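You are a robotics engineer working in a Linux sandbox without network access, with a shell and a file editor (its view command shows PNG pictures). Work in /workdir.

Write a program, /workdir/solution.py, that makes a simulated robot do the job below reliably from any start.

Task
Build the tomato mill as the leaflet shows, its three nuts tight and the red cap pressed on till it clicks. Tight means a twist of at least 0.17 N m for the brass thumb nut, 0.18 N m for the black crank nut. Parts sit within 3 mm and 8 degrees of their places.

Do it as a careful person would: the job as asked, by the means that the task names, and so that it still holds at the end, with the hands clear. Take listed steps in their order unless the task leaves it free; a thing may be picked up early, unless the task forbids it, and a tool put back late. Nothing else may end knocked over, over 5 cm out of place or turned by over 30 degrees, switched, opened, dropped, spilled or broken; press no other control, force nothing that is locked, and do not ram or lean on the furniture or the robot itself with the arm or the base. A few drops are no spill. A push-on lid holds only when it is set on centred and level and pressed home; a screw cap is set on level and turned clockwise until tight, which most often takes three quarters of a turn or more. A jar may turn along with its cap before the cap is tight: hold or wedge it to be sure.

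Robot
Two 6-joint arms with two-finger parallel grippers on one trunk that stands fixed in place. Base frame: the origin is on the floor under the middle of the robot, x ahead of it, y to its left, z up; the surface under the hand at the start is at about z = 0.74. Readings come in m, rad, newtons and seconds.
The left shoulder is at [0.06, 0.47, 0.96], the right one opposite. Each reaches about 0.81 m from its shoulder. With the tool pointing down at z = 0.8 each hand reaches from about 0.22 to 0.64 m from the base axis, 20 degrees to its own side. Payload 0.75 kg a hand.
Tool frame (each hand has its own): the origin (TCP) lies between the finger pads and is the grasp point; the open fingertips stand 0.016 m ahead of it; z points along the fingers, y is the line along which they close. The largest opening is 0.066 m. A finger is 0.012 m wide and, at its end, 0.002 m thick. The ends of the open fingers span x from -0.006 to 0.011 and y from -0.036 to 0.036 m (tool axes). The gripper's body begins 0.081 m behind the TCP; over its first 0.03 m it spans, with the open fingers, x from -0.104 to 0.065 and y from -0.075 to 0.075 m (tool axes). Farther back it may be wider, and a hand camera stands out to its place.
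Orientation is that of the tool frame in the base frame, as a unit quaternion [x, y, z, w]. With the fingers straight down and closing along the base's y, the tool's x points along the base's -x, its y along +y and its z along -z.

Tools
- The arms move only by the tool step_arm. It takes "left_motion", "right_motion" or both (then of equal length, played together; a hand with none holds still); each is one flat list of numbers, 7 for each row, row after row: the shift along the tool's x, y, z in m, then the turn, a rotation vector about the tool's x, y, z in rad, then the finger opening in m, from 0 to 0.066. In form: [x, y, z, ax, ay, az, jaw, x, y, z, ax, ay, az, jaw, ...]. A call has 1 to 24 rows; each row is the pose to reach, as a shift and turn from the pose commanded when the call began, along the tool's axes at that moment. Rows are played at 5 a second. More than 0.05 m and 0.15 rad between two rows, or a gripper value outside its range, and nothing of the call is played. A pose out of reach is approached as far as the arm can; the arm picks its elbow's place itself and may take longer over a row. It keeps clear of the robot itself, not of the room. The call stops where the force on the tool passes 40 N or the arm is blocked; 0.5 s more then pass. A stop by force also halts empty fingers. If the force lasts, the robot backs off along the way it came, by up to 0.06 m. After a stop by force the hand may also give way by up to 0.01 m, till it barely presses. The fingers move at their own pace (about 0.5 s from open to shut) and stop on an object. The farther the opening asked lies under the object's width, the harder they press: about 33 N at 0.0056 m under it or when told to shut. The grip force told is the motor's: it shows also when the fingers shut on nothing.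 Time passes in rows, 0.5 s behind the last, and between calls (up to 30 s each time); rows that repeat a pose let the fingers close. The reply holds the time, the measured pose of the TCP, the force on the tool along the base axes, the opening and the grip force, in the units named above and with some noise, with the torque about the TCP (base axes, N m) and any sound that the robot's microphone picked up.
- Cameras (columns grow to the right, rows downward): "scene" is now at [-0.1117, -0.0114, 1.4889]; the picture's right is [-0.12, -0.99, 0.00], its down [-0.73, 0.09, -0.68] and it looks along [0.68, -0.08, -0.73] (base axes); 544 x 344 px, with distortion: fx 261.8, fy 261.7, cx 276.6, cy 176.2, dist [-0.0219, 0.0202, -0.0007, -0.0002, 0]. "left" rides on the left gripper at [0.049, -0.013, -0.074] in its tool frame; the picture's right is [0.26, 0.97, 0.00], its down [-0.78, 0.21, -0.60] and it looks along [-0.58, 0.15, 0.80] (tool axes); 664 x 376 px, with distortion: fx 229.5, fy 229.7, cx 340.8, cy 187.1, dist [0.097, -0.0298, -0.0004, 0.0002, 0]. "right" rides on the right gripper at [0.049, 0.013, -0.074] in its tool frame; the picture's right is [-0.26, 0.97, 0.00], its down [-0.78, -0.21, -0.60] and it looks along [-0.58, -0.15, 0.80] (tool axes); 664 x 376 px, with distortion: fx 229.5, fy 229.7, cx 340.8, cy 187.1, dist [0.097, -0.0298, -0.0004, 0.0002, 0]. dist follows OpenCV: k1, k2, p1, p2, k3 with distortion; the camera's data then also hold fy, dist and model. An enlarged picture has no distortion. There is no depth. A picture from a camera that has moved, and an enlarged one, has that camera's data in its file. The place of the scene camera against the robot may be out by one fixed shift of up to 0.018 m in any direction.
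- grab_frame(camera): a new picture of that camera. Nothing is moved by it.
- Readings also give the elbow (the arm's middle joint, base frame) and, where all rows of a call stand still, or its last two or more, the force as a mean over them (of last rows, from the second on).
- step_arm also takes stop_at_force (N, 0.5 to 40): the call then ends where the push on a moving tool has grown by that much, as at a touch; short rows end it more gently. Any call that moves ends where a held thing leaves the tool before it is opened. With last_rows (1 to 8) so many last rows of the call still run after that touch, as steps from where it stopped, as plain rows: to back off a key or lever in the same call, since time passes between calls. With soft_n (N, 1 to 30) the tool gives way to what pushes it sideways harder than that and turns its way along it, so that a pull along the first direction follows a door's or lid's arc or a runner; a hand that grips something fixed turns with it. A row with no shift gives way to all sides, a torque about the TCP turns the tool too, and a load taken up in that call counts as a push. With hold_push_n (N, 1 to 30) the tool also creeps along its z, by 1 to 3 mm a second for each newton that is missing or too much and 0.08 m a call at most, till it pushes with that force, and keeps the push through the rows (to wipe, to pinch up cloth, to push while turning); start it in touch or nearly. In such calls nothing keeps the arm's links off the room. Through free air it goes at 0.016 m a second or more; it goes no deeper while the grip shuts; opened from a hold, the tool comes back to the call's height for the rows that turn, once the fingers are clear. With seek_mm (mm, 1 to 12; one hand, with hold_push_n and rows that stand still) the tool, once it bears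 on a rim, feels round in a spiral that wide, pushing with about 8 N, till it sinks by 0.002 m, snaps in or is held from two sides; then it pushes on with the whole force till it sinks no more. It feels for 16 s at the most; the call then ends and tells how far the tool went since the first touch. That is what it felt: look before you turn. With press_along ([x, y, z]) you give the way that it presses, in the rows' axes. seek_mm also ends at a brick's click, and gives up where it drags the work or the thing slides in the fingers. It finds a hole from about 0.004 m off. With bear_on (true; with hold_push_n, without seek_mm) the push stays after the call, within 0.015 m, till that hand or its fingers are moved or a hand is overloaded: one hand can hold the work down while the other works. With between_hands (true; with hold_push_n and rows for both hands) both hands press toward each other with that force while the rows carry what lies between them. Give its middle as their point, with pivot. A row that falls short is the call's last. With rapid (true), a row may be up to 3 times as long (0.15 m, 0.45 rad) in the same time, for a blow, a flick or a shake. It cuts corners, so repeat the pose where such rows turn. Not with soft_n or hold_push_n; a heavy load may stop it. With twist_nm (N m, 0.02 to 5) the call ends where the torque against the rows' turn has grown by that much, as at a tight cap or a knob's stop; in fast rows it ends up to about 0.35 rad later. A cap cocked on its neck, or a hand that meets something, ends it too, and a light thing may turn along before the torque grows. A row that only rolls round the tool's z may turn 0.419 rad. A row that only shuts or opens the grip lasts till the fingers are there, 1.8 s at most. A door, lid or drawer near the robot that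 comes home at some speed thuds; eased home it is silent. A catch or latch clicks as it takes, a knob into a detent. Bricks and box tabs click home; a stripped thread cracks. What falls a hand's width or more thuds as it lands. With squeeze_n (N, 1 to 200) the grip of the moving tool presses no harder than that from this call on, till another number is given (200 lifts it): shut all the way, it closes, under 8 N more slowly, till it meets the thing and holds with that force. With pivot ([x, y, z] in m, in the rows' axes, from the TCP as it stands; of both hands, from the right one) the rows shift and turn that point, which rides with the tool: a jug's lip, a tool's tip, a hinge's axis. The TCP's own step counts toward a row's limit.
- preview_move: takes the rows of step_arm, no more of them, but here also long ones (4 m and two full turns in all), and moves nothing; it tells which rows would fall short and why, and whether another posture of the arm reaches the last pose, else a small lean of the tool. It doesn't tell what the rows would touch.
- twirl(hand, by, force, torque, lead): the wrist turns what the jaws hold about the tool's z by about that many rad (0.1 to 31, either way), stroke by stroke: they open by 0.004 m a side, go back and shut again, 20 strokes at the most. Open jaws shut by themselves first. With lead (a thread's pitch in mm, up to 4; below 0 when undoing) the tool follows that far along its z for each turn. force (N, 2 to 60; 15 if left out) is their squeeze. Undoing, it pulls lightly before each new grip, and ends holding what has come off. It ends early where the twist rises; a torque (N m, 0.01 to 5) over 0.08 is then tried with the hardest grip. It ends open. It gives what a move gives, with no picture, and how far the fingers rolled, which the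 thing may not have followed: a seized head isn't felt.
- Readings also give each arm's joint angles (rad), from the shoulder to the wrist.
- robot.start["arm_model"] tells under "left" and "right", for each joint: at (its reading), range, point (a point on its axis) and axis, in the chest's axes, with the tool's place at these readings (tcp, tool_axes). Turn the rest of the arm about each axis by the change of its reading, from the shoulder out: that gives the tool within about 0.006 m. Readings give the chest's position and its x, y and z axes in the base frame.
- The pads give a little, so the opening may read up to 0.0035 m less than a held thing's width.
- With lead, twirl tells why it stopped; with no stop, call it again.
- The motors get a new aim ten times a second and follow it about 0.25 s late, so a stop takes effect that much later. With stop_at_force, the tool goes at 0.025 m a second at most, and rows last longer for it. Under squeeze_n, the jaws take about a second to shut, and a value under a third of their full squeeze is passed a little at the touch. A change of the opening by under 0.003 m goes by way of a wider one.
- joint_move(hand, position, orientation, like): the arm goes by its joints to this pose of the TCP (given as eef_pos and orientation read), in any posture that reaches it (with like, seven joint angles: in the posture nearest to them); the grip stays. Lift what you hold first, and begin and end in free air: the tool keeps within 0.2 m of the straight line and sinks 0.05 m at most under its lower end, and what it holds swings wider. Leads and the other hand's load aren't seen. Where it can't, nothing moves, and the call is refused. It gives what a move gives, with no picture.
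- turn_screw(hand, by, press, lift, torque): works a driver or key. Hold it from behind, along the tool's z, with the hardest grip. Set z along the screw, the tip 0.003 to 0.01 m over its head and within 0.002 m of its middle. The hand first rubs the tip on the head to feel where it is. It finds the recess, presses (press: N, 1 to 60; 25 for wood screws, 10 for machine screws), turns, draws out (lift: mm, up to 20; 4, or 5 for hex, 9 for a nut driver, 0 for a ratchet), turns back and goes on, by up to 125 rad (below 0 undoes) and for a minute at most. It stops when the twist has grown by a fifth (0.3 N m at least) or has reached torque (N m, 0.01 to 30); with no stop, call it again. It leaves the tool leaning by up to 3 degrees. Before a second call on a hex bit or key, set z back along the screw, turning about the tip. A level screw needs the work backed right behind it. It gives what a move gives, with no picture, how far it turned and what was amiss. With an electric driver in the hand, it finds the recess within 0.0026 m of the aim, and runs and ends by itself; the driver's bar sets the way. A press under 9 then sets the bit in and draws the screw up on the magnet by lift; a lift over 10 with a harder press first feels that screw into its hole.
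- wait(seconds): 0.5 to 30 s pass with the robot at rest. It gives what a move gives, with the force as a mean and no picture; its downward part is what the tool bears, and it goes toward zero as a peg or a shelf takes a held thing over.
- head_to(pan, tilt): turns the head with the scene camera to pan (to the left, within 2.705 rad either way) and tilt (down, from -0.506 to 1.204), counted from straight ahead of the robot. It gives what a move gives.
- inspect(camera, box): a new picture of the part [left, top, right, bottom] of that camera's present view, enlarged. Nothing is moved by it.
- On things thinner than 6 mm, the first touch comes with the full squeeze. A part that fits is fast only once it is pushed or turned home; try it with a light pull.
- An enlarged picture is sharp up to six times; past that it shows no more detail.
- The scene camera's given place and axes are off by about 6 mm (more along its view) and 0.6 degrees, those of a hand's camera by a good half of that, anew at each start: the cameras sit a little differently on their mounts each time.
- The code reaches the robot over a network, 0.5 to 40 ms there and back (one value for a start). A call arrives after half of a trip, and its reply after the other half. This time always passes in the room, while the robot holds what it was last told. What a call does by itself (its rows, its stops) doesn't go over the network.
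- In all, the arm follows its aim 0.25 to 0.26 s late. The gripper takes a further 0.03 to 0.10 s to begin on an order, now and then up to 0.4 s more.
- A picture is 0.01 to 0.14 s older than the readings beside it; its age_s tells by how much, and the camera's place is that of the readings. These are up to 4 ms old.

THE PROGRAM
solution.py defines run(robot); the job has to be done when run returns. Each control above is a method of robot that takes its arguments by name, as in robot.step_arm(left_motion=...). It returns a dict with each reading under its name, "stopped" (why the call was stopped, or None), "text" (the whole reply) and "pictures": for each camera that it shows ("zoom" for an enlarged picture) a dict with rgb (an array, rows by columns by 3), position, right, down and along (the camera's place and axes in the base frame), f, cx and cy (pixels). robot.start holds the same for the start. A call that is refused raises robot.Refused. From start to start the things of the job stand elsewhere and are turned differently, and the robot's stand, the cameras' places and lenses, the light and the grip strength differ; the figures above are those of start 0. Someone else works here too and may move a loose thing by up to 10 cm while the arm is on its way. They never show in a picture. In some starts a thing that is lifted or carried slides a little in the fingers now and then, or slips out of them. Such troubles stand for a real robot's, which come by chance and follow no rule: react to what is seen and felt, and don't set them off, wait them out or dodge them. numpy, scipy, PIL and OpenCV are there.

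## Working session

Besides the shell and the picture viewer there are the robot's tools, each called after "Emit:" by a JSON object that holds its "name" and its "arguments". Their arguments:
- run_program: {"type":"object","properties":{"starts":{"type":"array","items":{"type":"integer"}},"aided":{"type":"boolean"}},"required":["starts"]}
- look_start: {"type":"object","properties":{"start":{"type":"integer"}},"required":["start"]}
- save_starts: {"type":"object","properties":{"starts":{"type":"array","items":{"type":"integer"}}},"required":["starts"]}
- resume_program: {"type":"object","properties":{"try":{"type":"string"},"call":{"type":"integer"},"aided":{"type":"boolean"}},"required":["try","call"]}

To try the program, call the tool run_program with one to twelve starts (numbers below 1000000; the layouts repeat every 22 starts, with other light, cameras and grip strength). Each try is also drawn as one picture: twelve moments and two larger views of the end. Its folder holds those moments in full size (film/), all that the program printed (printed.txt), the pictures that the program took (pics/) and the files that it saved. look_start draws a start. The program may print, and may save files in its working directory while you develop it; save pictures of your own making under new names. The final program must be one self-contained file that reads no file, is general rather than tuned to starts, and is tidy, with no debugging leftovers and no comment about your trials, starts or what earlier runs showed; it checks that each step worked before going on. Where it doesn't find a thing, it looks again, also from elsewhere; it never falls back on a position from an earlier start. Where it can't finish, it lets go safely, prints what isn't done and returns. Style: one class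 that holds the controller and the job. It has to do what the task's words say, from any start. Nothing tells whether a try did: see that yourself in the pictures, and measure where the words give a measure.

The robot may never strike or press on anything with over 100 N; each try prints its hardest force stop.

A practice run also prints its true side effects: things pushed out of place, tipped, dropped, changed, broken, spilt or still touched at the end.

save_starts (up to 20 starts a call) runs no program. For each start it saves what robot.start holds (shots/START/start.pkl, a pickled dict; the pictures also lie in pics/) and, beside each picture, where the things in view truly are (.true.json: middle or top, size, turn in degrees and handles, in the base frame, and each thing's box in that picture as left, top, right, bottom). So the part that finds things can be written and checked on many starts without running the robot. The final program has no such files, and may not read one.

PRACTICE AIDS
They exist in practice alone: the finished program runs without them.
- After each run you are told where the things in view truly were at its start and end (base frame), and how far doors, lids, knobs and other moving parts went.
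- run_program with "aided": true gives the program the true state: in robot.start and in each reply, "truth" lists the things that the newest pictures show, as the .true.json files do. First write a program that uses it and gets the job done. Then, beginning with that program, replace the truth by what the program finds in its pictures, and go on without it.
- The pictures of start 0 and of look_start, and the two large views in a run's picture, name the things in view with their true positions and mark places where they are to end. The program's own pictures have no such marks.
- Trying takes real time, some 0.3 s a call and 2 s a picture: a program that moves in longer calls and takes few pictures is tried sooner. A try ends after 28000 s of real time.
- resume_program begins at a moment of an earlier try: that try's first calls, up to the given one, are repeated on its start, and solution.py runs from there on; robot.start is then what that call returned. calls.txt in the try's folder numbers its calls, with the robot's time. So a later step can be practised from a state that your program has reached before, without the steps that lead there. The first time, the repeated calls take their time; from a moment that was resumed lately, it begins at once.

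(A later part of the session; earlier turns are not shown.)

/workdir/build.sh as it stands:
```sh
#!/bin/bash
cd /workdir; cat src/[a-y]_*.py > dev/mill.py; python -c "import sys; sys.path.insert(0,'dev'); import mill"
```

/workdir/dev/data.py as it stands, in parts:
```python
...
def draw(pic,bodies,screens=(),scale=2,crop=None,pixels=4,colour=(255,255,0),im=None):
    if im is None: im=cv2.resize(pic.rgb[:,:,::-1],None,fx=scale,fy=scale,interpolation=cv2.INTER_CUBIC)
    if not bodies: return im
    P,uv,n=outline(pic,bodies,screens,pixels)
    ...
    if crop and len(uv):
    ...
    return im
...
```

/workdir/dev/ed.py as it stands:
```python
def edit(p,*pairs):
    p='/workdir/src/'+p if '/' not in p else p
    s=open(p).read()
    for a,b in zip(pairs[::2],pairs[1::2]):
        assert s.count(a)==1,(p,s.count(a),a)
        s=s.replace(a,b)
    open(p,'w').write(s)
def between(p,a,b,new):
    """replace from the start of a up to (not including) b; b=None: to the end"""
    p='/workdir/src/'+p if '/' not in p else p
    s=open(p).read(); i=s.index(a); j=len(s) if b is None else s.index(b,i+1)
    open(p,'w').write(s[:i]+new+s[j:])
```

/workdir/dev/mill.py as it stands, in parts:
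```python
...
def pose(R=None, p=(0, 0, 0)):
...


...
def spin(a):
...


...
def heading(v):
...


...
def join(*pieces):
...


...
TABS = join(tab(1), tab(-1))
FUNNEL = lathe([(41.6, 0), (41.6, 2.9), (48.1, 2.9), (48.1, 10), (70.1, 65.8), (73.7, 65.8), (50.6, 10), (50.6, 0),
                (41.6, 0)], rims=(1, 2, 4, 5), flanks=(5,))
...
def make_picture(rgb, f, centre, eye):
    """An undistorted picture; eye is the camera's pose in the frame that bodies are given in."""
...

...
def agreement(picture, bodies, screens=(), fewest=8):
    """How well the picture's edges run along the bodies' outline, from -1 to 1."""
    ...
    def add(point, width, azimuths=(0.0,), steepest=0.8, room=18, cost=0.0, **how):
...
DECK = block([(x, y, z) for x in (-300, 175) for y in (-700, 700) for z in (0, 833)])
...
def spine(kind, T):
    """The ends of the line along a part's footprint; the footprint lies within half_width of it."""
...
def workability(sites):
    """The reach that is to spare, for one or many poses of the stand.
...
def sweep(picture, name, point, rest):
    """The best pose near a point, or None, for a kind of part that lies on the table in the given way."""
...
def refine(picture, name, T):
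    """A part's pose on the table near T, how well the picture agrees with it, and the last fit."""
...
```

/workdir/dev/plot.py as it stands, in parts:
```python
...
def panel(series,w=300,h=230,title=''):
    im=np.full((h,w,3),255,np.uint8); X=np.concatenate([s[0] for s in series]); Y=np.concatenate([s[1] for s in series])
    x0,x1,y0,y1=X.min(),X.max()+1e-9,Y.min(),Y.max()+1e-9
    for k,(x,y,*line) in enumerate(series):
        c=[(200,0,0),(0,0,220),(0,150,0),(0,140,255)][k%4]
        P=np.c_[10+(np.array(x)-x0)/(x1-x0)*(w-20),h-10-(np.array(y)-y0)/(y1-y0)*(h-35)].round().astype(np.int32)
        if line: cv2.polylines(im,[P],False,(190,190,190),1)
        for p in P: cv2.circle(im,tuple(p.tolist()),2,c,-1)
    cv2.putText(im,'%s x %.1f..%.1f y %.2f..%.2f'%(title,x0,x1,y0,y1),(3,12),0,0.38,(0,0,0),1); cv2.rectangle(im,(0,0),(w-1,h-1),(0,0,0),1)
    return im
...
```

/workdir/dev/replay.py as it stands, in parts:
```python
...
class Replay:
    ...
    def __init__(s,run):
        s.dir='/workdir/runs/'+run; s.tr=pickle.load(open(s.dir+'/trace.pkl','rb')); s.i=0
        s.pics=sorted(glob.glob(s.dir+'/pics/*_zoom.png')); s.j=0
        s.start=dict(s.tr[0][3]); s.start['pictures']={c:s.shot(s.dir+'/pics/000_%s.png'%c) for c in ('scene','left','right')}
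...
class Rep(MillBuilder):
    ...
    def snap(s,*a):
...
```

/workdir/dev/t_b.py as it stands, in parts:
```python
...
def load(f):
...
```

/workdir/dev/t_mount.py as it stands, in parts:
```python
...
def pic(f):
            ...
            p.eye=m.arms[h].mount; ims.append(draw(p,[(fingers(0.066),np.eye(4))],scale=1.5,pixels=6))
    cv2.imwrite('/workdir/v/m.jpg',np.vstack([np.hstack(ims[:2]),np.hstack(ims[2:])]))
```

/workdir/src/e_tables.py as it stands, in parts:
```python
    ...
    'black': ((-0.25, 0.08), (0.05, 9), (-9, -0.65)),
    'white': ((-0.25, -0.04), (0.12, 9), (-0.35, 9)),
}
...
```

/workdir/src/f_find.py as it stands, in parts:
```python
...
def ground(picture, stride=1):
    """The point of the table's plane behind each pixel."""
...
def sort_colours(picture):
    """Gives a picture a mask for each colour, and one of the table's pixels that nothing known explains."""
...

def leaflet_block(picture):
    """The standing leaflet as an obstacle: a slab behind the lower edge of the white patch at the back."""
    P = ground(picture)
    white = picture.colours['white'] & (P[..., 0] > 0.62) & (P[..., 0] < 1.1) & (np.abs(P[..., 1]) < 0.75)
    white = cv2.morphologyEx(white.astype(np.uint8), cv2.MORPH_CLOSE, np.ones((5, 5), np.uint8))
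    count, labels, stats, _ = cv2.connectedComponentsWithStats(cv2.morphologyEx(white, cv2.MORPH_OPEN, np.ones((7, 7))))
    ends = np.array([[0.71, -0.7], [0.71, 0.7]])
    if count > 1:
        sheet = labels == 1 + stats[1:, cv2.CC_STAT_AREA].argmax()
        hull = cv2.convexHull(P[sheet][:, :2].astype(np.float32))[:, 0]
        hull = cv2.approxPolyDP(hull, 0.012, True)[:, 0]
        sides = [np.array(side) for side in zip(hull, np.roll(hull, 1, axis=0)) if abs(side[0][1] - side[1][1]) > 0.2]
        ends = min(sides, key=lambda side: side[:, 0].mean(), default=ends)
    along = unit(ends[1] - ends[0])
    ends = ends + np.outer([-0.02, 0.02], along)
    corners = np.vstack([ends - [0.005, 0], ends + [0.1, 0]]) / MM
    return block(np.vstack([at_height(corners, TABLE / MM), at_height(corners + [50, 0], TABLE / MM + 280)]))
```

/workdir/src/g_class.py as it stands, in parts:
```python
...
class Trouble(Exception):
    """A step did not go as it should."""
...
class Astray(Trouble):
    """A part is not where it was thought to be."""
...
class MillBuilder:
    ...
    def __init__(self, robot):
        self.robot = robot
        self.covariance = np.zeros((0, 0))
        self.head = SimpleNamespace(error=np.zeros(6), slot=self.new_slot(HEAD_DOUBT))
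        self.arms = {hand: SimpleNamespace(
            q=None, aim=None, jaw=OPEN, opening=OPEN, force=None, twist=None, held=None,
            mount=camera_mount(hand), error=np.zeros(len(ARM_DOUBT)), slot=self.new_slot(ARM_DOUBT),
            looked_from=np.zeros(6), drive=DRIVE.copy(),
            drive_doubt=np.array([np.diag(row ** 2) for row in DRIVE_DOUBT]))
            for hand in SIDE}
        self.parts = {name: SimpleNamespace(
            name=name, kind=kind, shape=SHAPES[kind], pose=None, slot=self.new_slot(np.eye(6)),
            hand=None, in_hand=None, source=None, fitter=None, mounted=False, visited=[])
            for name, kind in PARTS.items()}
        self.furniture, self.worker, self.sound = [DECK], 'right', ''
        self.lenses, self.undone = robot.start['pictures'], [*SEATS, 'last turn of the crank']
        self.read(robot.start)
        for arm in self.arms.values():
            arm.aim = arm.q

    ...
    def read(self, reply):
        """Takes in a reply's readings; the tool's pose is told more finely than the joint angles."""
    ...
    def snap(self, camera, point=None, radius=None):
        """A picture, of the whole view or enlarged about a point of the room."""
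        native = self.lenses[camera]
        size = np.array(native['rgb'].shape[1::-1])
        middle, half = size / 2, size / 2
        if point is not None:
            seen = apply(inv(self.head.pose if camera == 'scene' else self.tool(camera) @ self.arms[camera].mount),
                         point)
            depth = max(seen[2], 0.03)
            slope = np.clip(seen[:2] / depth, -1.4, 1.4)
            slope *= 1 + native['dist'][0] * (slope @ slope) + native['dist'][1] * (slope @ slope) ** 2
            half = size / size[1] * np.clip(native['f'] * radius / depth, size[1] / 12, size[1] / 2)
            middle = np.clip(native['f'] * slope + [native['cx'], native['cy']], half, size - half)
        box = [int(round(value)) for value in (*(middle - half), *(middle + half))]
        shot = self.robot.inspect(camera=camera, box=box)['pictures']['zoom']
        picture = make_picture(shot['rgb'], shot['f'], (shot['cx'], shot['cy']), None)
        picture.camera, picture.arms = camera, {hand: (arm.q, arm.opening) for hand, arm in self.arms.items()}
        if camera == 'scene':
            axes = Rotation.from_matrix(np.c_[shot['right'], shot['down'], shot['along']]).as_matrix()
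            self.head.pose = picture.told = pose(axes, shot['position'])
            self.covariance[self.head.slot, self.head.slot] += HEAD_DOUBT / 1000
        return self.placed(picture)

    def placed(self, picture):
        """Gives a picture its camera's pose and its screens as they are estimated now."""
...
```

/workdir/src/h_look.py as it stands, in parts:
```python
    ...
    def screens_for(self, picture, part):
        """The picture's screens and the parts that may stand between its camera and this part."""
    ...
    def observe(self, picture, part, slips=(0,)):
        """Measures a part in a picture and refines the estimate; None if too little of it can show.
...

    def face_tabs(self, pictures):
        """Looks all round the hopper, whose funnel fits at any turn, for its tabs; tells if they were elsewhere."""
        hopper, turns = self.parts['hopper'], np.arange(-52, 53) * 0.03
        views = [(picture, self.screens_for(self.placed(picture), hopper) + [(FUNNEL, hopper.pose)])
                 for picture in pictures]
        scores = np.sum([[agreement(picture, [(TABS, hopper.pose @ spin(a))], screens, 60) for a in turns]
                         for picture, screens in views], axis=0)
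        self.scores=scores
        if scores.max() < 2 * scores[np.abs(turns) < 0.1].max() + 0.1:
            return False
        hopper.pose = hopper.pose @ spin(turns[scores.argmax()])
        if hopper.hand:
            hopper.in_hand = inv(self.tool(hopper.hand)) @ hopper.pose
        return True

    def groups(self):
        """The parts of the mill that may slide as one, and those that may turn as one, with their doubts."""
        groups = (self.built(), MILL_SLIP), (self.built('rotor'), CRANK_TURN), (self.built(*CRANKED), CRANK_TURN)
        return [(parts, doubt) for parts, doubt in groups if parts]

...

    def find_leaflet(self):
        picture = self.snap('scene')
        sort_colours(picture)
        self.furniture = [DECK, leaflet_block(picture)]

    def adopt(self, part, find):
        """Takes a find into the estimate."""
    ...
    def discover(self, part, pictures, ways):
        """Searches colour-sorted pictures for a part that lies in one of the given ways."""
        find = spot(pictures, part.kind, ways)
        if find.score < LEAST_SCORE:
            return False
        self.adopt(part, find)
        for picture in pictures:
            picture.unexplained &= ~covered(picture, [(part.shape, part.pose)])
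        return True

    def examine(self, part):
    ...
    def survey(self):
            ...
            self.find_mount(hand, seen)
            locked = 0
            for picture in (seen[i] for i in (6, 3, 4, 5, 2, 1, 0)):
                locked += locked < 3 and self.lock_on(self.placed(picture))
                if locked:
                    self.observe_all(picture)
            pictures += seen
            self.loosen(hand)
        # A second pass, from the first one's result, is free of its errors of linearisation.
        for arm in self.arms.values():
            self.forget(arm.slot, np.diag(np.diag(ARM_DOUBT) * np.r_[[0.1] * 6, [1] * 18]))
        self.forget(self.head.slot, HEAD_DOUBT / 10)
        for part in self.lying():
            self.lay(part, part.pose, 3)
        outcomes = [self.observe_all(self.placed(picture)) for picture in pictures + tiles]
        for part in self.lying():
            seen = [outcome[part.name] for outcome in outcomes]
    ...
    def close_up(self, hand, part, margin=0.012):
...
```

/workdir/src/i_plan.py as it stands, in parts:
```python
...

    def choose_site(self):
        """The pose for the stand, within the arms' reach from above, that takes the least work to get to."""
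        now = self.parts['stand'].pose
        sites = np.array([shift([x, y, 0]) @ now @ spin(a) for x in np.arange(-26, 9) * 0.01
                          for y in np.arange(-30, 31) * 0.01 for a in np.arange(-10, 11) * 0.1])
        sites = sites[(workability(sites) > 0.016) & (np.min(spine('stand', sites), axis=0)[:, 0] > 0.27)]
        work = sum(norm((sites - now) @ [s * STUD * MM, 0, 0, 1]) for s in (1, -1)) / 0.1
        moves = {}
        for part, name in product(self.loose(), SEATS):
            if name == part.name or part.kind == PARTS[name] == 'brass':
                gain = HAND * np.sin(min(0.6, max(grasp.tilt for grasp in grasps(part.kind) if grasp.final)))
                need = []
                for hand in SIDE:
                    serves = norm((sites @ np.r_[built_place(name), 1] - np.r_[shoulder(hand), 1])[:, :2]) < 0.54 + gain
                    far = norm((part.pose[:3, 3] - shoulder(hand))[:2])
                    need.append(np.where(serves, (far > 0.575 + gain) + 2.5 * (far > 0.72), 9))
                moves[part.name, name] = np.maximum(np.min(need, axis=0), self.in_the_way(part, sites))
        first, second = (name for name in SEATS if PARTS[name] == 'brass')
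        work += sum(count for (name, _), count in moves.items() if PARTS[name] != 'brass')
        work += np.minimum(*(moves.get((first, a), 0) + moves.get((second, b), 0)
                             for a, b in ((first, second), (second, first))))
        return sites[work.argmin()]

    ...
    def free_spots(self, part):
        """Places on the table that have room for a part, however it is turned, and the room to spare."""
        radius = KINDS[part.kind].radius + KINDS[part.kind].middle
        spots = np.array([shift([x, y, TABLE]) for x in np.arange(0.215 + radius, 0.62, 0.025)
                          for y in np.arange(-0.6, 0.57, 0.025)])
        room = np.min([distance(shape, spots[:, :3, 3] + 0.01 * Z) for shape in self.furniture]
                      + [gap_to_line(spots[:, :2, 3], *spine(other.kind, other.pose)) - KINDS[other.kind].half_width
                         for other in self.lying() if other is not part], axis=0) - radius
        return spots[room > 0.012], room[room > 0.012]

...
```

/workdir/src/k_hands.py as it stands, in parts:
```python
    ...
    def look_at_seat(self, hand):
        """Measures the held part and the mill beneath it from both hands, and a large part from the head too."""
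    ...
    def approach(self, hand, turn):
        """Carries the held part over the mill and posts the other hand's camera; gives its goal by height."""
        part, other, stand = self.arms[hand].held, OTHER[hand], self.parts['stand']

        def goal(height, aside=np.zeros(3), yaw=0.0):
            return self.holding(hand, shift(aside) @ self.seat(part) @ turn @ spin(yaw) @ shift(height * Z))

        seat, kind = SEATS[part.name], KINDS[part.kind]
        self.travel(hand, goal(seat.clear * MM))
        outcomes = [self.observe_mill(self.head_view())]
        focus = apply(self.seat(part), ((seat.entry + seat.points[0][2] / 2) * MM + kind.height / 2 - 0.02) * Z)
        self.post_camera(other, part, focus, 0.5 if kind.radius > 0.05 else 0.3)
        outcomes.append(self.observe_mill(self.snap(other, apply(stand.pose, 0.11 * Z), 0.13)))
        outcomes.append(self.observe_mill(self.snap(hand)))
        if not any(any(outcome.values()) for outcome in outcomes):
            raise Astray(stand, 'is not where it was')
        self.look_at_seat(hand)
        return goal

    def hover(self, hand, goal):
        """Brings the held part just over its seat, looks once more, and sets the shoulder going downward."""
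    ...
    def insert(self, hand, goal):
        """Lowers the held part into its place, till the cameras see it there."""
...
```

```bash
cd /workdir; python - <<'E'
import sys; sys.path.insert(0,'dev')
from ed import *
between('src/h_look.py','    def face_tabs(self, pictures):','    def groups(self):','''    def face_tabs(self, pictures):
        """Looks all round the hopper, whose funnel fits at any turn, for its tabs; gives the turn that it notes."""
        hopper, turns = self.parts['hopper'], np.arange(-52, 53) * 0.03
        views = [(picture, self.screens_for(self.placed(picture), hopper) + [(FUNNEL, hopper.pose)])
                 for picture in pictures]
        scores = np.sum([[agreement(picture, [(TABS, hopper.pose @ spin(a))], screens, 60) for a in turns]
                         for picture, screens in views], axis=0)
        turn = turns[scores.argmax()] * (scores.max() > 1.3 * max(scores[len(turns) // 2], 0) + 0.25)
        hopper.pose = hopper.pose @ spin(turn)
        if hopper.hand:
            hopper.in_hand = hopper.in_hand @ spin(turn)
        return turn

''')
edit('src/h_look.py','''            self.adopt(part, find)
            self.observe(picture, part)
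''','''            self.adopt(part, find)
            if part.kind == 'hopper':
                self.face_tabs([picture, self.close_up('scene', part)])
            self.observe(picture, part)
''','''        # A second pass, from''','''        if self.parts['hopper'].pose is not None:
            self.face_tabs(pictures + tiles)
        # A second pass, from''','''    def find_leaflet(self):
        picture = self.snap('scene')
        sort_colours(picture)
        self.furniture = [DECK, leaflet_block(picture)]
''','''    def find_furniture(self):
        picture = self.snap('scene')
        sort_colours(picture)
        self.furniture, self.table = [DECK, leaflet_block(picture)], table_top(picture)
''')
s=open('src/h_look.py').read().replace('find_leaflet','find_furniture'); open('src/h_look.py','w').write(s)
edit('src/k_hands.py','''            raise Astray(stand, 'is not where it was')
        self.look_at_seat(hand)
''','''            raise Astray(stand, 'is not where it was')
        if part.kind == 'hopper' and abs(self.face_tabs([self.close_up(eye, part) for eye in ('scene', other)])) > 0.2:
            raise Trouble('the hopper is not turned as it seemed')
        self.look_at_seat(hand)
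''')
edit('src/g_class.py',"self.furniture, self.worker, self.sound = [DECK], 'right', ''","self.furniture, self.table, self.worker, self.sound = [DECK], None, 'right', ''")
edit('src/e_tables.py',"""    'white': (""","""    'wood': ((-0.07, 0.07), (-0.12, 0.12), (-0.4, 0.3)),
    'white': (""")
edit('src/f_find.py','''def leaflet_block(picture):''','''def table_top(picture):
    """The outline of the table: the hull of the largest patch of wood."""
    P = ground(picture)
    wood = picture.colours['wood'] & (P[..., 0] > 0.15) & (P[..., 0] < 0.7) & (np.abs(P[..., 1]) < 1)
    _, labels, stats, _ = cv2.connectedComponentsWithStats(cv2.morphologyEx(wood.astype(np.uint8), cv2.MORPH_OPEN,
                                                                            np.ones((5, 5))))
    return ConvexHull(P[labels == 1 + stats[1:, cv2.CC_STAT_AREA].argmax()][:, :2]).equations


def leaflet_block(picture):''')
E
sed -i 's/def find_leaflet/def find_furniture/' dev/replay.py; ./build.sh; cd dev; cat > t_table.py <<'E'
from t_mount import *
ims=[]; done=set()
for f in sorted(glob.glob('/workdir/runs/0[123]*_start*/pics/00*_zoom.png'),reverse=True):
    run=f.split('/')[3]; st=int(run.split('start')[1])
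    if st in done or f!=sorted(glob.glob('/workdir/runs/'+run+'/pics/*_zoom.png'))[0]: continue
    j=json.load(open(f[:-3]+'json'))
    if j['f']>290 or j['position'][2]<1.3: continue
    done.add(st); p=pic(f); p.eye=pose(Rotation.from_matrix(np.c_[j['right'],j['down'],j['along']]).as_matrix(),j['position']); p.screens=[]
    sort_colours(p); E=table_top(p); P=ground(p)[...,:2]; inside=(P@E[:,:2].T+E[:,2]).max(axis=-1)<0
    im=p.rgb[:,:,::-1].copy(); c,_=cv2.findContours(inside.astype(np.uint8),cv2.RETR_LIST,cv2.CHAIN_APPROX_NONE); cv2.drawContours(im,c,-1,(255,255,0),1)
    cv2.putText(im,str(st),(5,20),0,0.7,(0,255,255),2); ims.append(cv2.resize(im[90:330],(400,176)))
    ys=np.arange(-1,1,0.005); s=''
    for x in (0.26,0.4,0.6):
        ok=ys[(np.c_[np.full(len(ys),x),ys]@E[:,:2].T+E[:,2]).max(axis=1)<0]; s+='  %.2f..%.2f'%(ok.min(),ok.max())
    xs=np.arange(0,1,0.002); s+='  near '+' '.join('%.3f'%xs[(np.c_[xs,np.full(len(xs),y)]@E[:,:2].T+E[:,2]).max(axis=1)<0].min() for y in (-0.3,0.3))
    print(st,st%22,s)
ims+=[ims[0]*0]*(-len(ims)%5)
cv2.imwrite('/workdir/v/m.jpg',np.vstack([np.hstack(ims[i:i+5]) for i in range(0,len(ims),5)]))
E
python t_table.py
```

```text
60 16   -0.60..0.71  -0.60..0.72  -0.60..0.72  near 0.240 0.242
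57 13   -0.63..0.23  -0.63..0.27  -0.63..0.32  near 0.234 0.522
56 12   -0.69..0.60  -0.69..0.60  -0.69..0.60  near 0.218 0.222
54 10   -0.69..0.61  -0.70..0.61  -0.70..0.61  near 0.222 0.228
50 6   -0.80..0.52  -0.80..0.52  -0.80..0.52  near 0.194 0.212
49 5   -0.60..0.71  -0.60..0.72  -0.60..0.72  near 0.244 0.242
45 1   -0.75..0.56  -0.75..0.56  -0.75..0.56  near 0.238 0.236
44 0   -0.76..0.56  -0.76..0.56  -0.76..0.56  near 0.240 0.238
40 18   -0.59..0.71  -0.60..0.71  -0.60..0.71  near 0.224 0.226
37 15   -0.80..0.51  -0.81..0.51  -0.80..0.51  near 0.244 0.236
21 21   -0.49..0.80  -0.49..0.80  -0.49..0.80  near 0.218 0.202
20 20   -0.81..0.52  -0.81..0.52  -0.81..0.52  near 0.196 0.212
36 14   -0.58..0.70  -0.59..0.71  -0.59..0.71  near 0.254 0.256Traceback (most recent call last):
  File "/workdir/dev/t_table.py", line 15, in <module>
    xs=np.arange(0,1,0.002); s+='  near '+' '.join('%.3f'%xs[(np.c_[xs,np.full(len(xs),y)]@E[:,:2].T+E[:,2]).max(axis=1)<0].min() for y in (-0.3,0.3))
                                          ~~~~~~~~^^^^^^^^^^^^^^^^^^^^^^^^^^^^^^^^^^^^^^^^^^^^^^^^^^^^^^^^^^^^^^^^^^^^^^^^^^^^^^^^^^^^^^^^^^^^^^^^^^^^
  File "/workdir/dev/t_table.py", line 15, in <genexpr>
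    xs=np.arange(0,1,0.002); s+='  near '+' '.join('%.3f'%xs[(np.c_[xs,np.full(len(xs),y)]@E[:,:2].T+E[:,2]).max(axis=1)<0].min() for y in (-0.3,0.3))
                                                          ~~~~~~~~~~~~~~~~~~~~~~~~~~~~~~~~~~~~~~~~~~~~~~~~~~~~~~~~~~~~~~~~~~~~~^^
    return umr_minimum(a, axis, None, out, keepdims, initial, where)
ValueError: zero-size array to reduction operation minimum which has no identity
```

View /workdir/v/m.jpg

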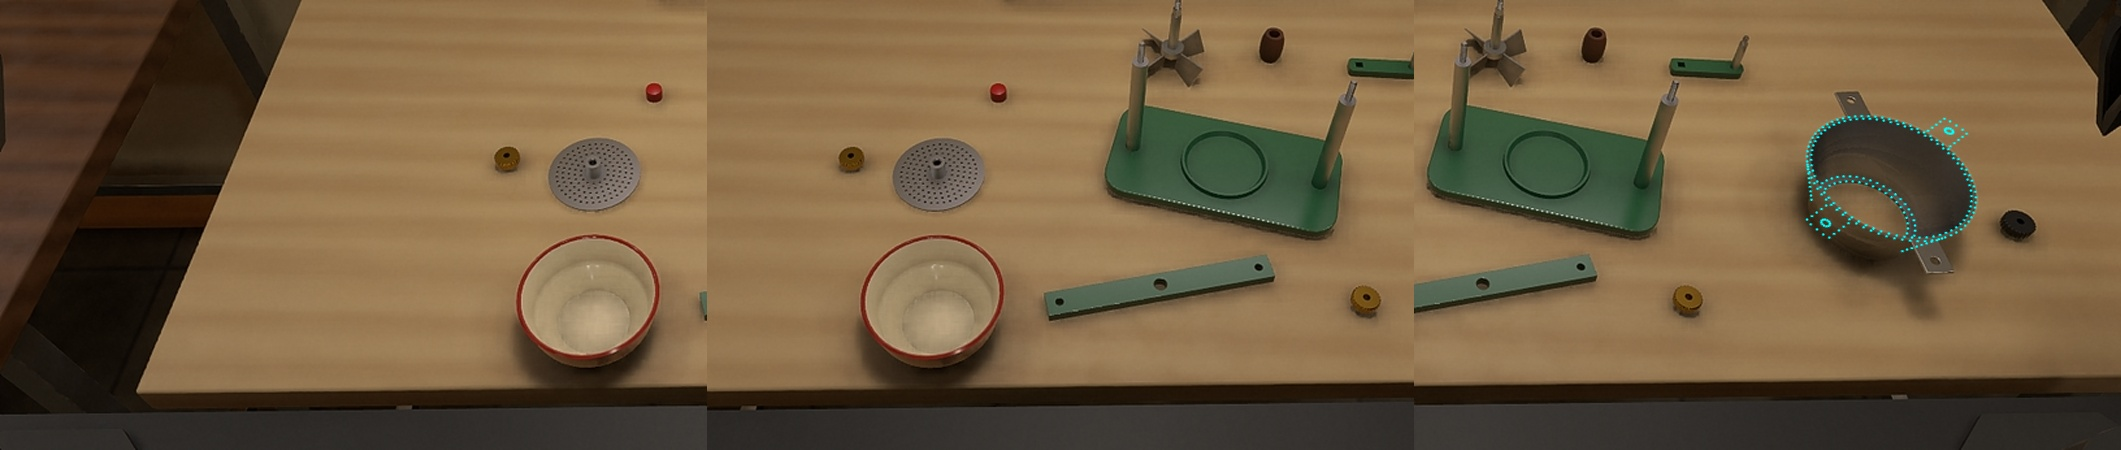

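```bash
cd /workdir; python - <<'E'
import sys; sys.path.insert(0,'dev')
from ed import *
between('src/f_find.py','def table_top(picture):','def leaflet_block(picture):','''def table_top(picture):
    """The lines that bound the table: the hull of the large patches of its wood."""
    P = ground(picture)
    wood = picture.colours['wood'] & (P[..., 0] > 0.15) & (P[..., 0] < 0.7) & (np.abs(P[..., 1]) < 1)
    labels = cv2.connectedComponents(cv2.morphologyEx(wood.astype(np.uint8), cv2.MORPH_OPEN, np.ones((3, 3))))[1]
    areas = np.bincount(labels.ravel(), labels.ravel() > 0)
    return ConvexHull(P[areas[labels] > 0.1 * areas.max()][:, :2]).equations


''')
E
./build.sh; cd dev; python t_table.py
```

```text
60 16   -0.60..0.71  -0.60..0.72  -0.60..0.72  near 0.240 0.240
57 13   -0.63..0.67  -0.63..0.67  -0.63..0.67  near 0.234 0.236
56 12   -0.69..0.60  -0.69..0.60  -0.69..0.60  near 0.218 0.222
54 10   -0.69..0.61  -0.70..0.61  -0.70..0.61  near 0.222 0.228
50 6   -0.80..0.52  -0.80..0.52  -0.80..0.52  near 0.194 0.212
49 5   -0.60..0.72  -0.60..0.72  -0.60..0.72  near 0.244 0.242
45 1   -0.75..0.56  -0.75..0.56  -0.75..0.56  near 0.238 0.236
44 0   -0.76..0.56  -0.76..0.56  -0.76..0.56  near 0.240 0.238
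40 18   -0.59..0.71  -0.60..0.71  -0.60..0.71  near 0.224 0.226
37 15   -0.81..0.51  -0.81..0.51  -0.80..0.51  near 0.244 0.236
21 21   -0.49..0.80  -0.49..0.80  -0.49..0.80  near 0.218 0.202
20 20   -0.81..0.52  -0.81..0.52  -0.81..0.52  near 0.196 0.212
36 14   -0.58..0.71  -0.59..0.71  -0.59..0.71  near 0.254 0.256
35 13   -0.64..0.65  -0.64..0.65  -0.64..0.65  near 0.244 0.246
33 11   -0.78..0.52  -0.78..0.52  -0.78..0.52  near 0.196 0.214
32 10   -0.70..0.59  -0.70..0.59  -0.70..0.59  near 0.214 0.212
31 9   -0.61..0.71  -0.61..0.71  -0.61..0.71  near 0.240 0.238
30 8   -0.60..0.70  -0.60..0.70  -0.60..0.70  near 0.236 0.234
29 7   -0.80..0.51  -0.80..0.51  -0.80..0.51  near 0.212 0.230
26 4   -0.70..0.60  -0.70..0.60  -0.70..0.60  near 0.238 0.234
25 3   -0.65..0.64  -0.65..0.64  -0.64..0.65  near 0.242 0.238
24 2   -0.70..0.59  -0.70..0.59  -0.70..0.59  near 0.238 0.234
19 19   -0.77..0.54  -0.77..0.55  -0.77..0.54  near 0.244 0.248
17 17   -0.70..0.62  -0.70..0.62  -0.70..0.62  near 0.236 0.242
34 12   -0.69..0.60  -0.69..0.60  -0.69..0.60  near 0.212 0.214
13 13   -0.63..0.66  -0.63..0.66  -0.63..0.66  near 0.238 0.238
38 16   -0.60..0.71  -0.60..0.72  -0.60..0.72  near 0.250 0.250
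28 6   -0.79..0.51  -0.79..0.51  -0.80..0.51  near 0.216 0.240
27 5   -0.62..0.70  -0.62..0.70  -0.62..0.70  near 0.246 0.244
23 1   -0.73..0.56  -0.73..0.57  -0.73..0.57  near 0.248 0.246
22 0   -0.75..0.56  -0.75..0.56  -0.75..0.56  near 0.240 0.244
6 6   -0.80..0.51  -0.80..0.52  -0.81..0.52  near 0.208 0.226
12 12   -0.68..0.62  -0.68..0.62  -0.68..0.62  near 0.222 0.220
1 1   -0.75..0.56  -0.75..0.56  -0.75..0.56  near 0.250 0.254
3 3   -0.64..0.19  -0.65..0.66  -0.65..0.66  near 0.256 0.262
18 18   -0.59..0.71  -0.59..0.71  -0.59..0.71  near 0.218 0.220
0 0   -0.73..0.57  -0.73..0.57  -0.73..0.57  near 0.232 0.236
5 5   -0.59..0.72  -0.59..0.73  -0.59..0.73  near 0.246 0.248
9 9   -0.60..0.70  -0.60..0.71  -0.60..0.71  near 0.250 0.252
8 8   -0.61..0.70  -0.61..0.70  -0.62..0.70  near 0.238 0.242
7 7   -0.75..0.50  -0.82..0.50  -0.82..0.50  near 0.212 0.218
4 4   -0.71..0.60  -0.71..0.60  -0.71..0.60  near 0.226 0.230
2 2   -0.68..0.62  -0.68..0.63  -0.68..0.63  near 0.248 0.254
15 15   -0.80..0.52  -0.81..0.52  -0.81..0.51  near 0.232 0.242
14 14   -0.27..0.69  -0.60..0.70  -0.60..0.70  near 0.262 0.254
11 11   -0.80..0.52  -0.80..0.52  -0.80..0.52  near 0.198 0.218
```

View /workdir/v/m.jpg

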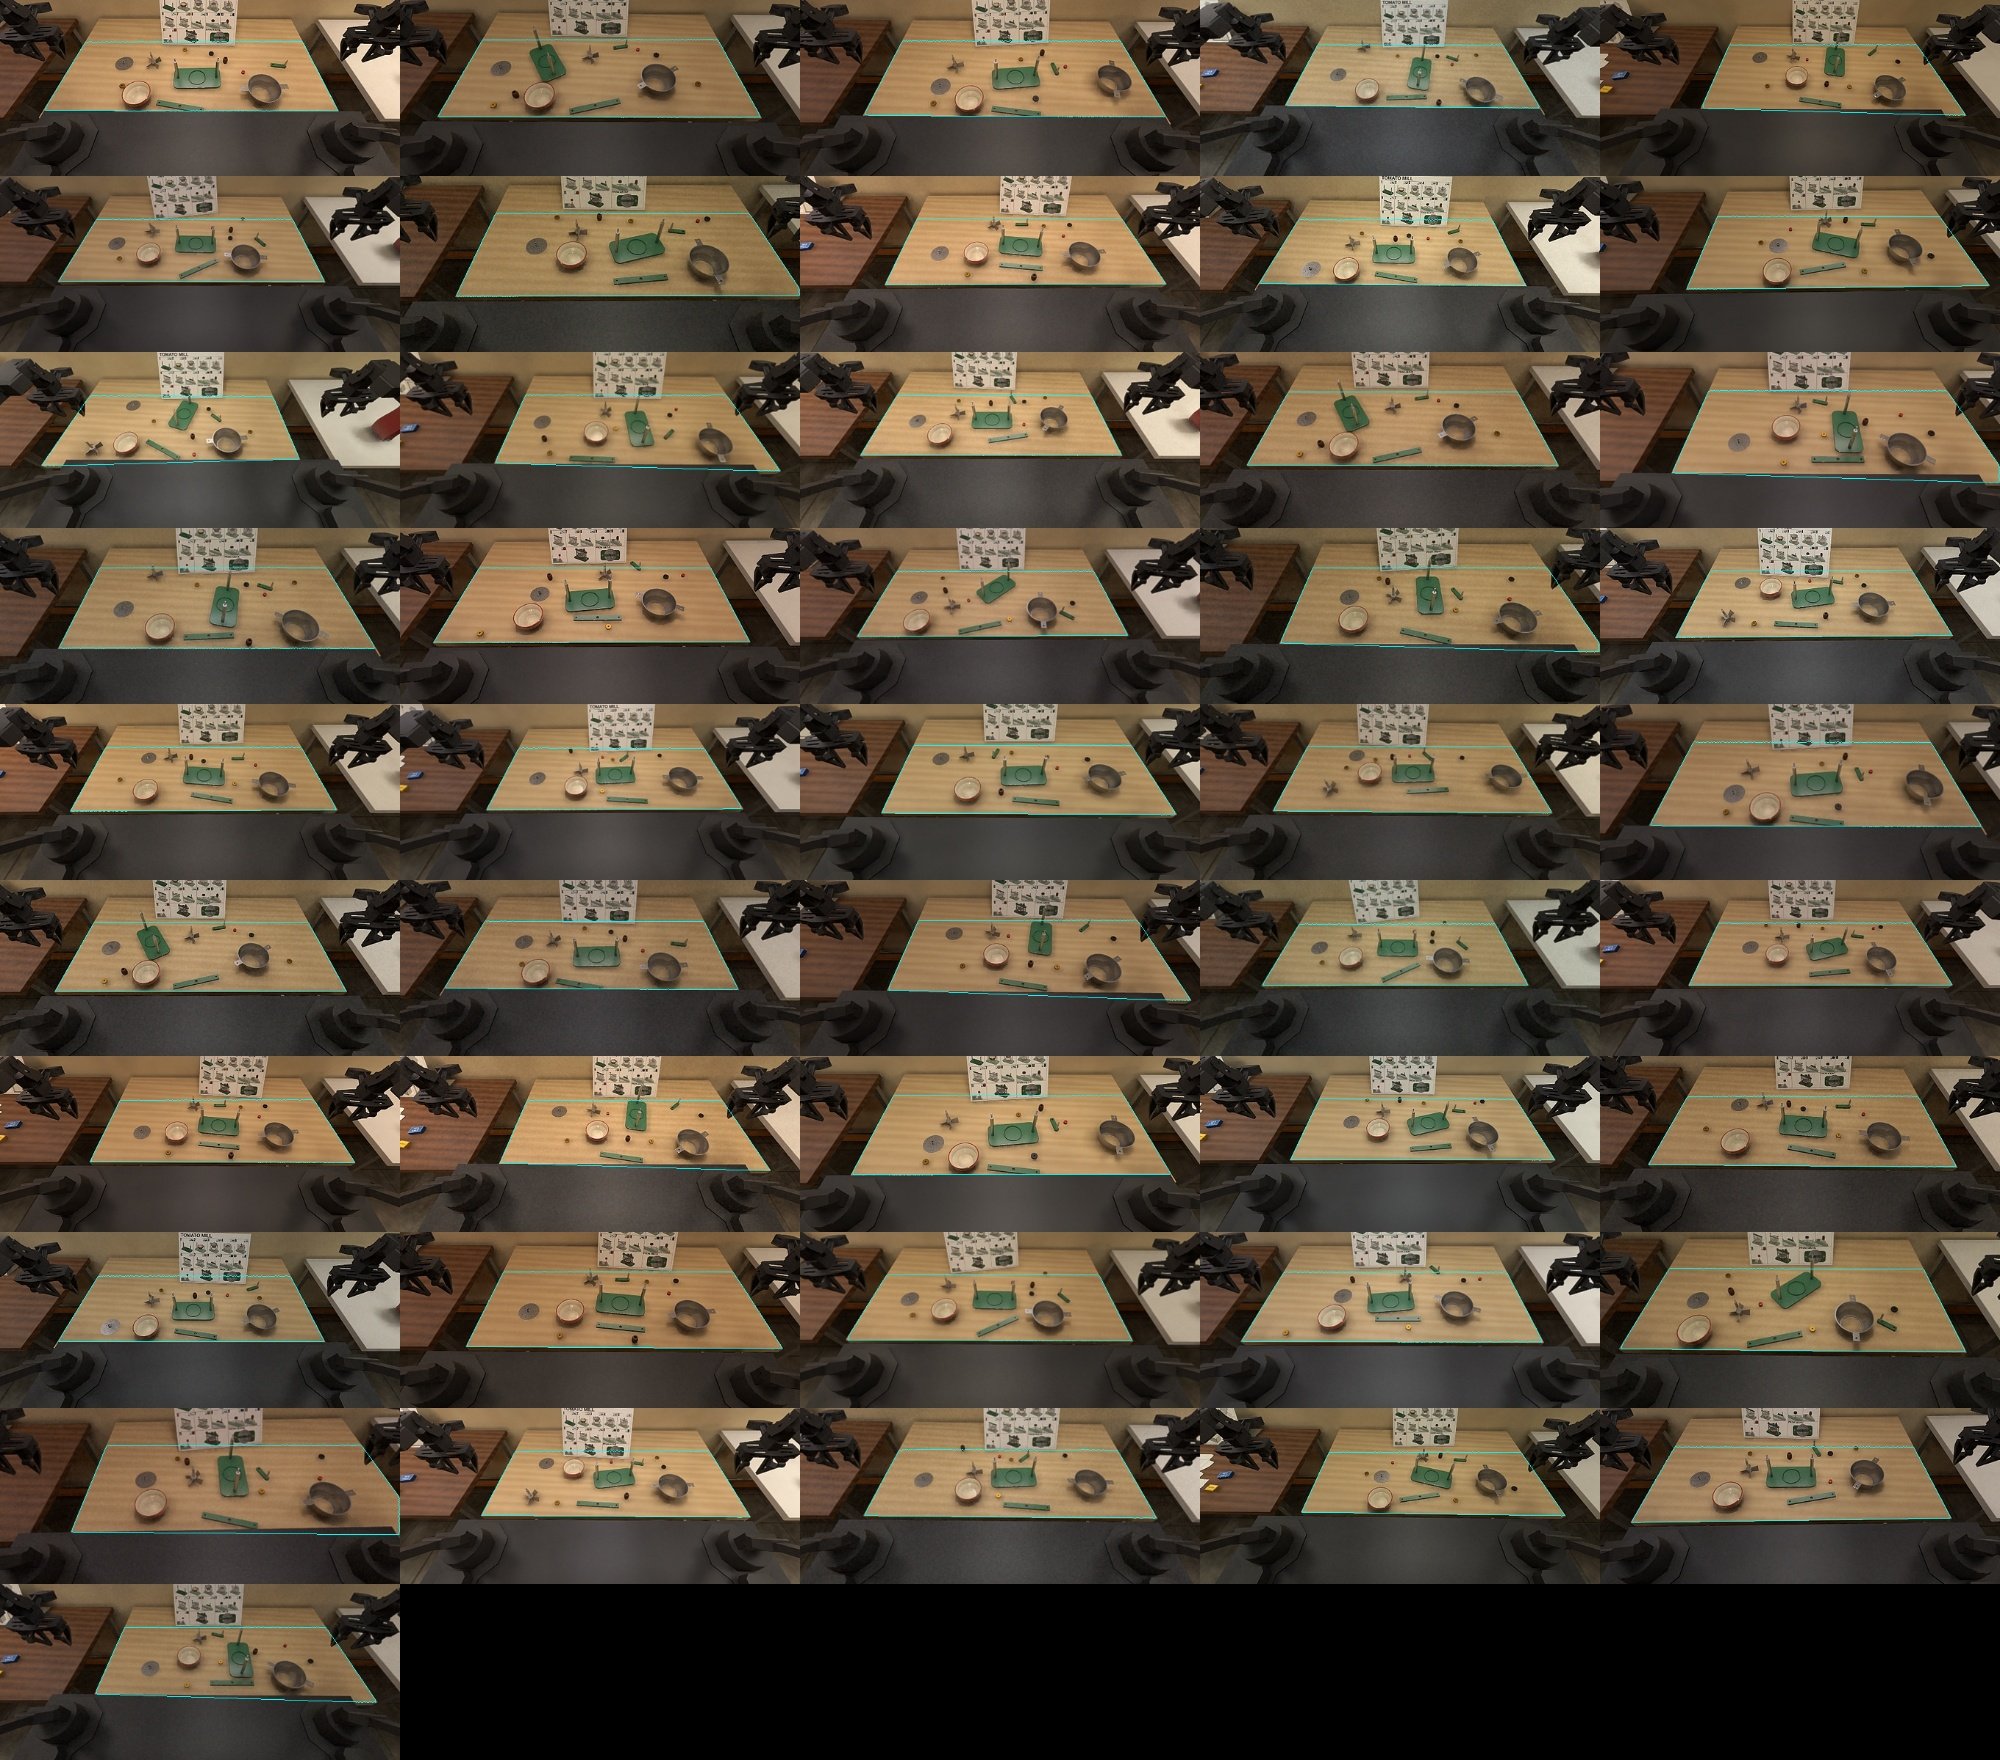

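```bash
cd /workdir; python - <<'E'
import sys; sys.path.insert(0,'dev')
from ed import *
edit('src/f_find.py',"(P[..., 0] < 0.7) & (np.abs","(P[..., 0] < 0.75) & (np.abs")
edit('src/i_plan.py','''    def choose_site(self):''','''    def inland(self, P):
        """How far points lie inside the table's edge."""
        return -(P[..., :2] @ self.table[:, :2].T + self.table[:, 2]).max(axis=-1)

    def choose_site(self):''','''        sites = sites[(workability(sites) > 0.016) & (np.min(spine('stand', sites), axis=0)[:, 0] > 0.27)]
''','''        ends = np.array(spine('stand', sites))
        sites = sites[(workability(sites) > 0.016) & np.all((ends[..., 0] > 0.27) & (self.inland(ends) > 0.05), axis=0)]
''','''                          for y in np.arange(-0.6, 0.57, 0.025)])
''','''                          for y in np.arange(-0.6, 0.61, 0.025)])
        spots = spots[self.inland(spots[:, :3, 3]) > 0.7 * radius + 0.025]
''')
E
grep -n "def spine" -A8 src/*.py; cat runs/036_start60/printed.txt | head; sed -n 1,40p runs/036_start60/log.txt | cut -c1-200;  sed -n 1,30p runs/036_start20/log.txt | cut -c1-200
```

```text
src/d_grasps.py:125:def spine(kind, T):
src/d_grasps.py-126-    """The ends of the line along a part's footprint; the footprint lies within half_width of it."""
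src/d_grasps.py-127-    kind = KINDS[kind]
src/d_grasps.py-128-    return [(T @ [kind.middle + s * (kind.radius - kind.half_width), 0, 0, 1])[..., :2] for s in (1, -1)]
src/d_grasps.py-129-
src/d_grasps.py-130-
src/d_grasps.py-131-def middle_of(kind, T):
src/d_grasps.py-132-    return apply(T, [KINDS[kind].middle, 0, KINDS[kind].height / 2])
src/d_grasps.py-133-
Trouble: the bridge is not where it was slid to
Trouble: the bridge is nowhere to be seen
Trouble: the bridge is nowhere to be seen
Hopeless('the bridge is nowhere to be seen')
undone ['bowl', 'hopper', 'sieve', 'rotor', 'bridge', 'first brass nut', 'second brass nut', 'crank', 'black nut', 'grip', 'cap', 'last turn of the crank']
   0    0.0 survey
   2    3.5   sync [  8.  -1.   4. -17.   7.   7.]
   4    7.6   sync [  4.  -1.   2. -18.   7.   1.]
  61   88.0   sync [ 0. -9. 13. -2. -2. -1.]
  68  100.1 regain rotor
  71  100.1   examine rotor
  75  115.4     EXAMINED rotor ['0.34/340 a0.14', '0.48/184 a0.32'] None
  75  115.4   -> False
  78  122.4   examine rotor
  84  133.7     EXAMINED rotor ['0.85/274 a0.62', '0.31/175 a0.16'] [0. 0. 1.]
  84  133.7     see l rotor 0.84/274 
  84  133.7   -> True
  84  133.7 slide_out bridge
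  88  141.8   see l bridge*0 1.00/173 1.9 -2.4 1.3 -0.3 -0.2 -0
  90  144.6   see l stand 0.94/99 -0.8 0.5 0.7 -0.1 0 0.2; bridge 1.00/173 
  92  146.0   see l bridge 1.00/176 1 -0 0.9 0 -0.1 -0
  92  146.0   settle 1 [ 0.6 -0.5  0.6 -0.2 -0.1  0.1]
  94  149.3   settle 1 [-0.6  0.1 -0.3  0.1  0.  -0.2]
 101  158.8   examine bridge
 105  164.6     EXAMINED bridge ['0.58/239 a0.32'] None
 105  164.6   -> False
 105  164.6   TROUBLE Trouble the bridge is not where it was slid to
 105  164.6 back_off left
 108  167.7 back_off right
 108  167.7 regain bridge
 113  171.9   examine bridge
 117  179.1     EXAMINED bridge ['0.60/230 a0.33'] None
 117  179.1   -> False
 120  183.1   examine bridge
 124  188.3     EXAMINED bridge ['0.60/236 a0.30'] None
 124  188.3   -> False
 127  193.7   examine bridge
 131  200.1     EXAMINED bridge ['0.62/236 a0.30'] None
 131  200.1   -> False
 134  204.3   examine bridge
 138  209.7     EXAMINED bridge ['0.57/237 a0.31'] None
 138  209.7   -> False
 147  225.2   examine bridge
 151  230.6     EXAMINED bridge ['0.59/236 a0.30'] None
 151  230.6   -> False
   0    0.0 survey
   2    4.5   sync [ 13.   3.   3. -20.   4.  11.]
  68  100.7 lay_out
  68  100.7   move_aside bowl [345.9 -52.7 740. ]
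  68  100.7     pick bowl left G(tilt 0.00)
  72  112.4       see l bowl*0 0.87/244 1.8 2.1 0.8 -0.2 0 -0
  74  115.1       see l stand 1.00/24 -0 1.7 0.6 0 -0.1 -0; bowl 0.93/179 0.1 0.7 0.8 -0.1 0 0; rotor 0.84/119 0.8 -0.5 0.1 -0 -0.1 0.1
  76  116.5       see l bowl 0.93/249 
  76  116.5       settle 1 [ 0.7 -0.2 -0.  -0.1 -0.1  0.2]
  78  119.8       settle 1 [-0.  -0.   0.5 -0.2  0.2  0.1]
  81  123.7       see l bowl*1 0.88/221 -2.1 2.9 2.4 -2.4 0.9 -1.3
  81  123.7     put_down left [376. 100. 740.] 0.0300
  85  129.8       see l bowl*0 0.87/214 
  89  134.6       see l bowl 0.92/275 
  89  134.6   -> True
  89  134.6   move_aside bridge [345.9 -52.7 740. ]
  89  134.6     pick bridge left G(tilt 0.00)
  93  150.8       see l bridge*0 1.00/173 1.2 -0.3 -0.6 0 -0 0.1
  95  153.4       see l stand 0.98/48 -0.4 0.8 -0.6 0 -0.1 -0; bridge 1.00/173 ; bowl 0.89/46 ; crank 0.80/20 
  97  154.9       see l bridge 0.99/233 
  97  154.9       settle 1 [ 0.4 -0.   1.9  0.2 -0.4 -0. ]
 102  160.0       SYNC refused
 106  165.3       settle 8 [-0.1  0.4  7.7  0.2 -0.1 -0.1]
 109  168.8       see l bridge*2 0.96/216 -0.1 -3.8 -9.4 -20.6 1.5 -0.2
 109  168.8     put_down left [547. 550. 740.] 0.0420
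 110  170.2       ! stopped in row 1 (left hand): the held thing left the tool; the commanded pose is now the measured one []
 110  170.2       TROUBLE Trouble the left arm was stopped: stopped in row 1 (left hand): the held thing left the tool; the commanded pose is now the measured one
 110  170.2 back_off right
 110  170.2 back_off left
 113  172.6 regain bridge
```

```bash
cd /workdir/dev; python - <<'E'
from t_mount import *
ims=[]
for n in (105,117):
    d,name,point=pickle.load(open('/workdir/runs/036_start60/ex_%04d.pkl'%n,'rb'))
    p=make_picture(d['rgb'],d['f'],d['centre'],d['eye']); p.screens=d['screens']
    f=refine(p,name,sweep(p,name,point,np.eye(4))); print(f.score,f.pose[:3,3],np.degrees(heading(f.pose[:3,0])),p.eye[:3,3])
    ims.append(draw(p,[(SHAPES[name],f.pose)],p.screens,scale=1.4,pixels=6))
for n in ('0088','0091'): ims.append(cv2.resize(cv2.imread(glob.glob('/workdir/runs/036_start60/ov/%s*'%n)[0]),ims[0].shape[1::-1]))
cv2.imwrite('/workdir/v/m.jpg',np.vstack([np.hstack(ims[:2]),np.hstack(ims[2:])]))
m=load('036_start60/ck_00*_survey'); print(m.parts['bridge'].pose)
E
```

```text
0.3248637780466723 [0.18 0.01 0.74] 90.13081399382908 [0.3  0.29 0.91]
0.3275083821019373 [ 0.18 -0.01  0.74] 90.30077266692537 [0.3  0.28 0.91]
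[[ 0.18 -0.98 -0.    0.24]
 [ 0.98  0.18 -0.    0.1 ]
 [ 0.   -0.    1.    0.74]
 [ 0.    0.    0.    1.  ]]
```

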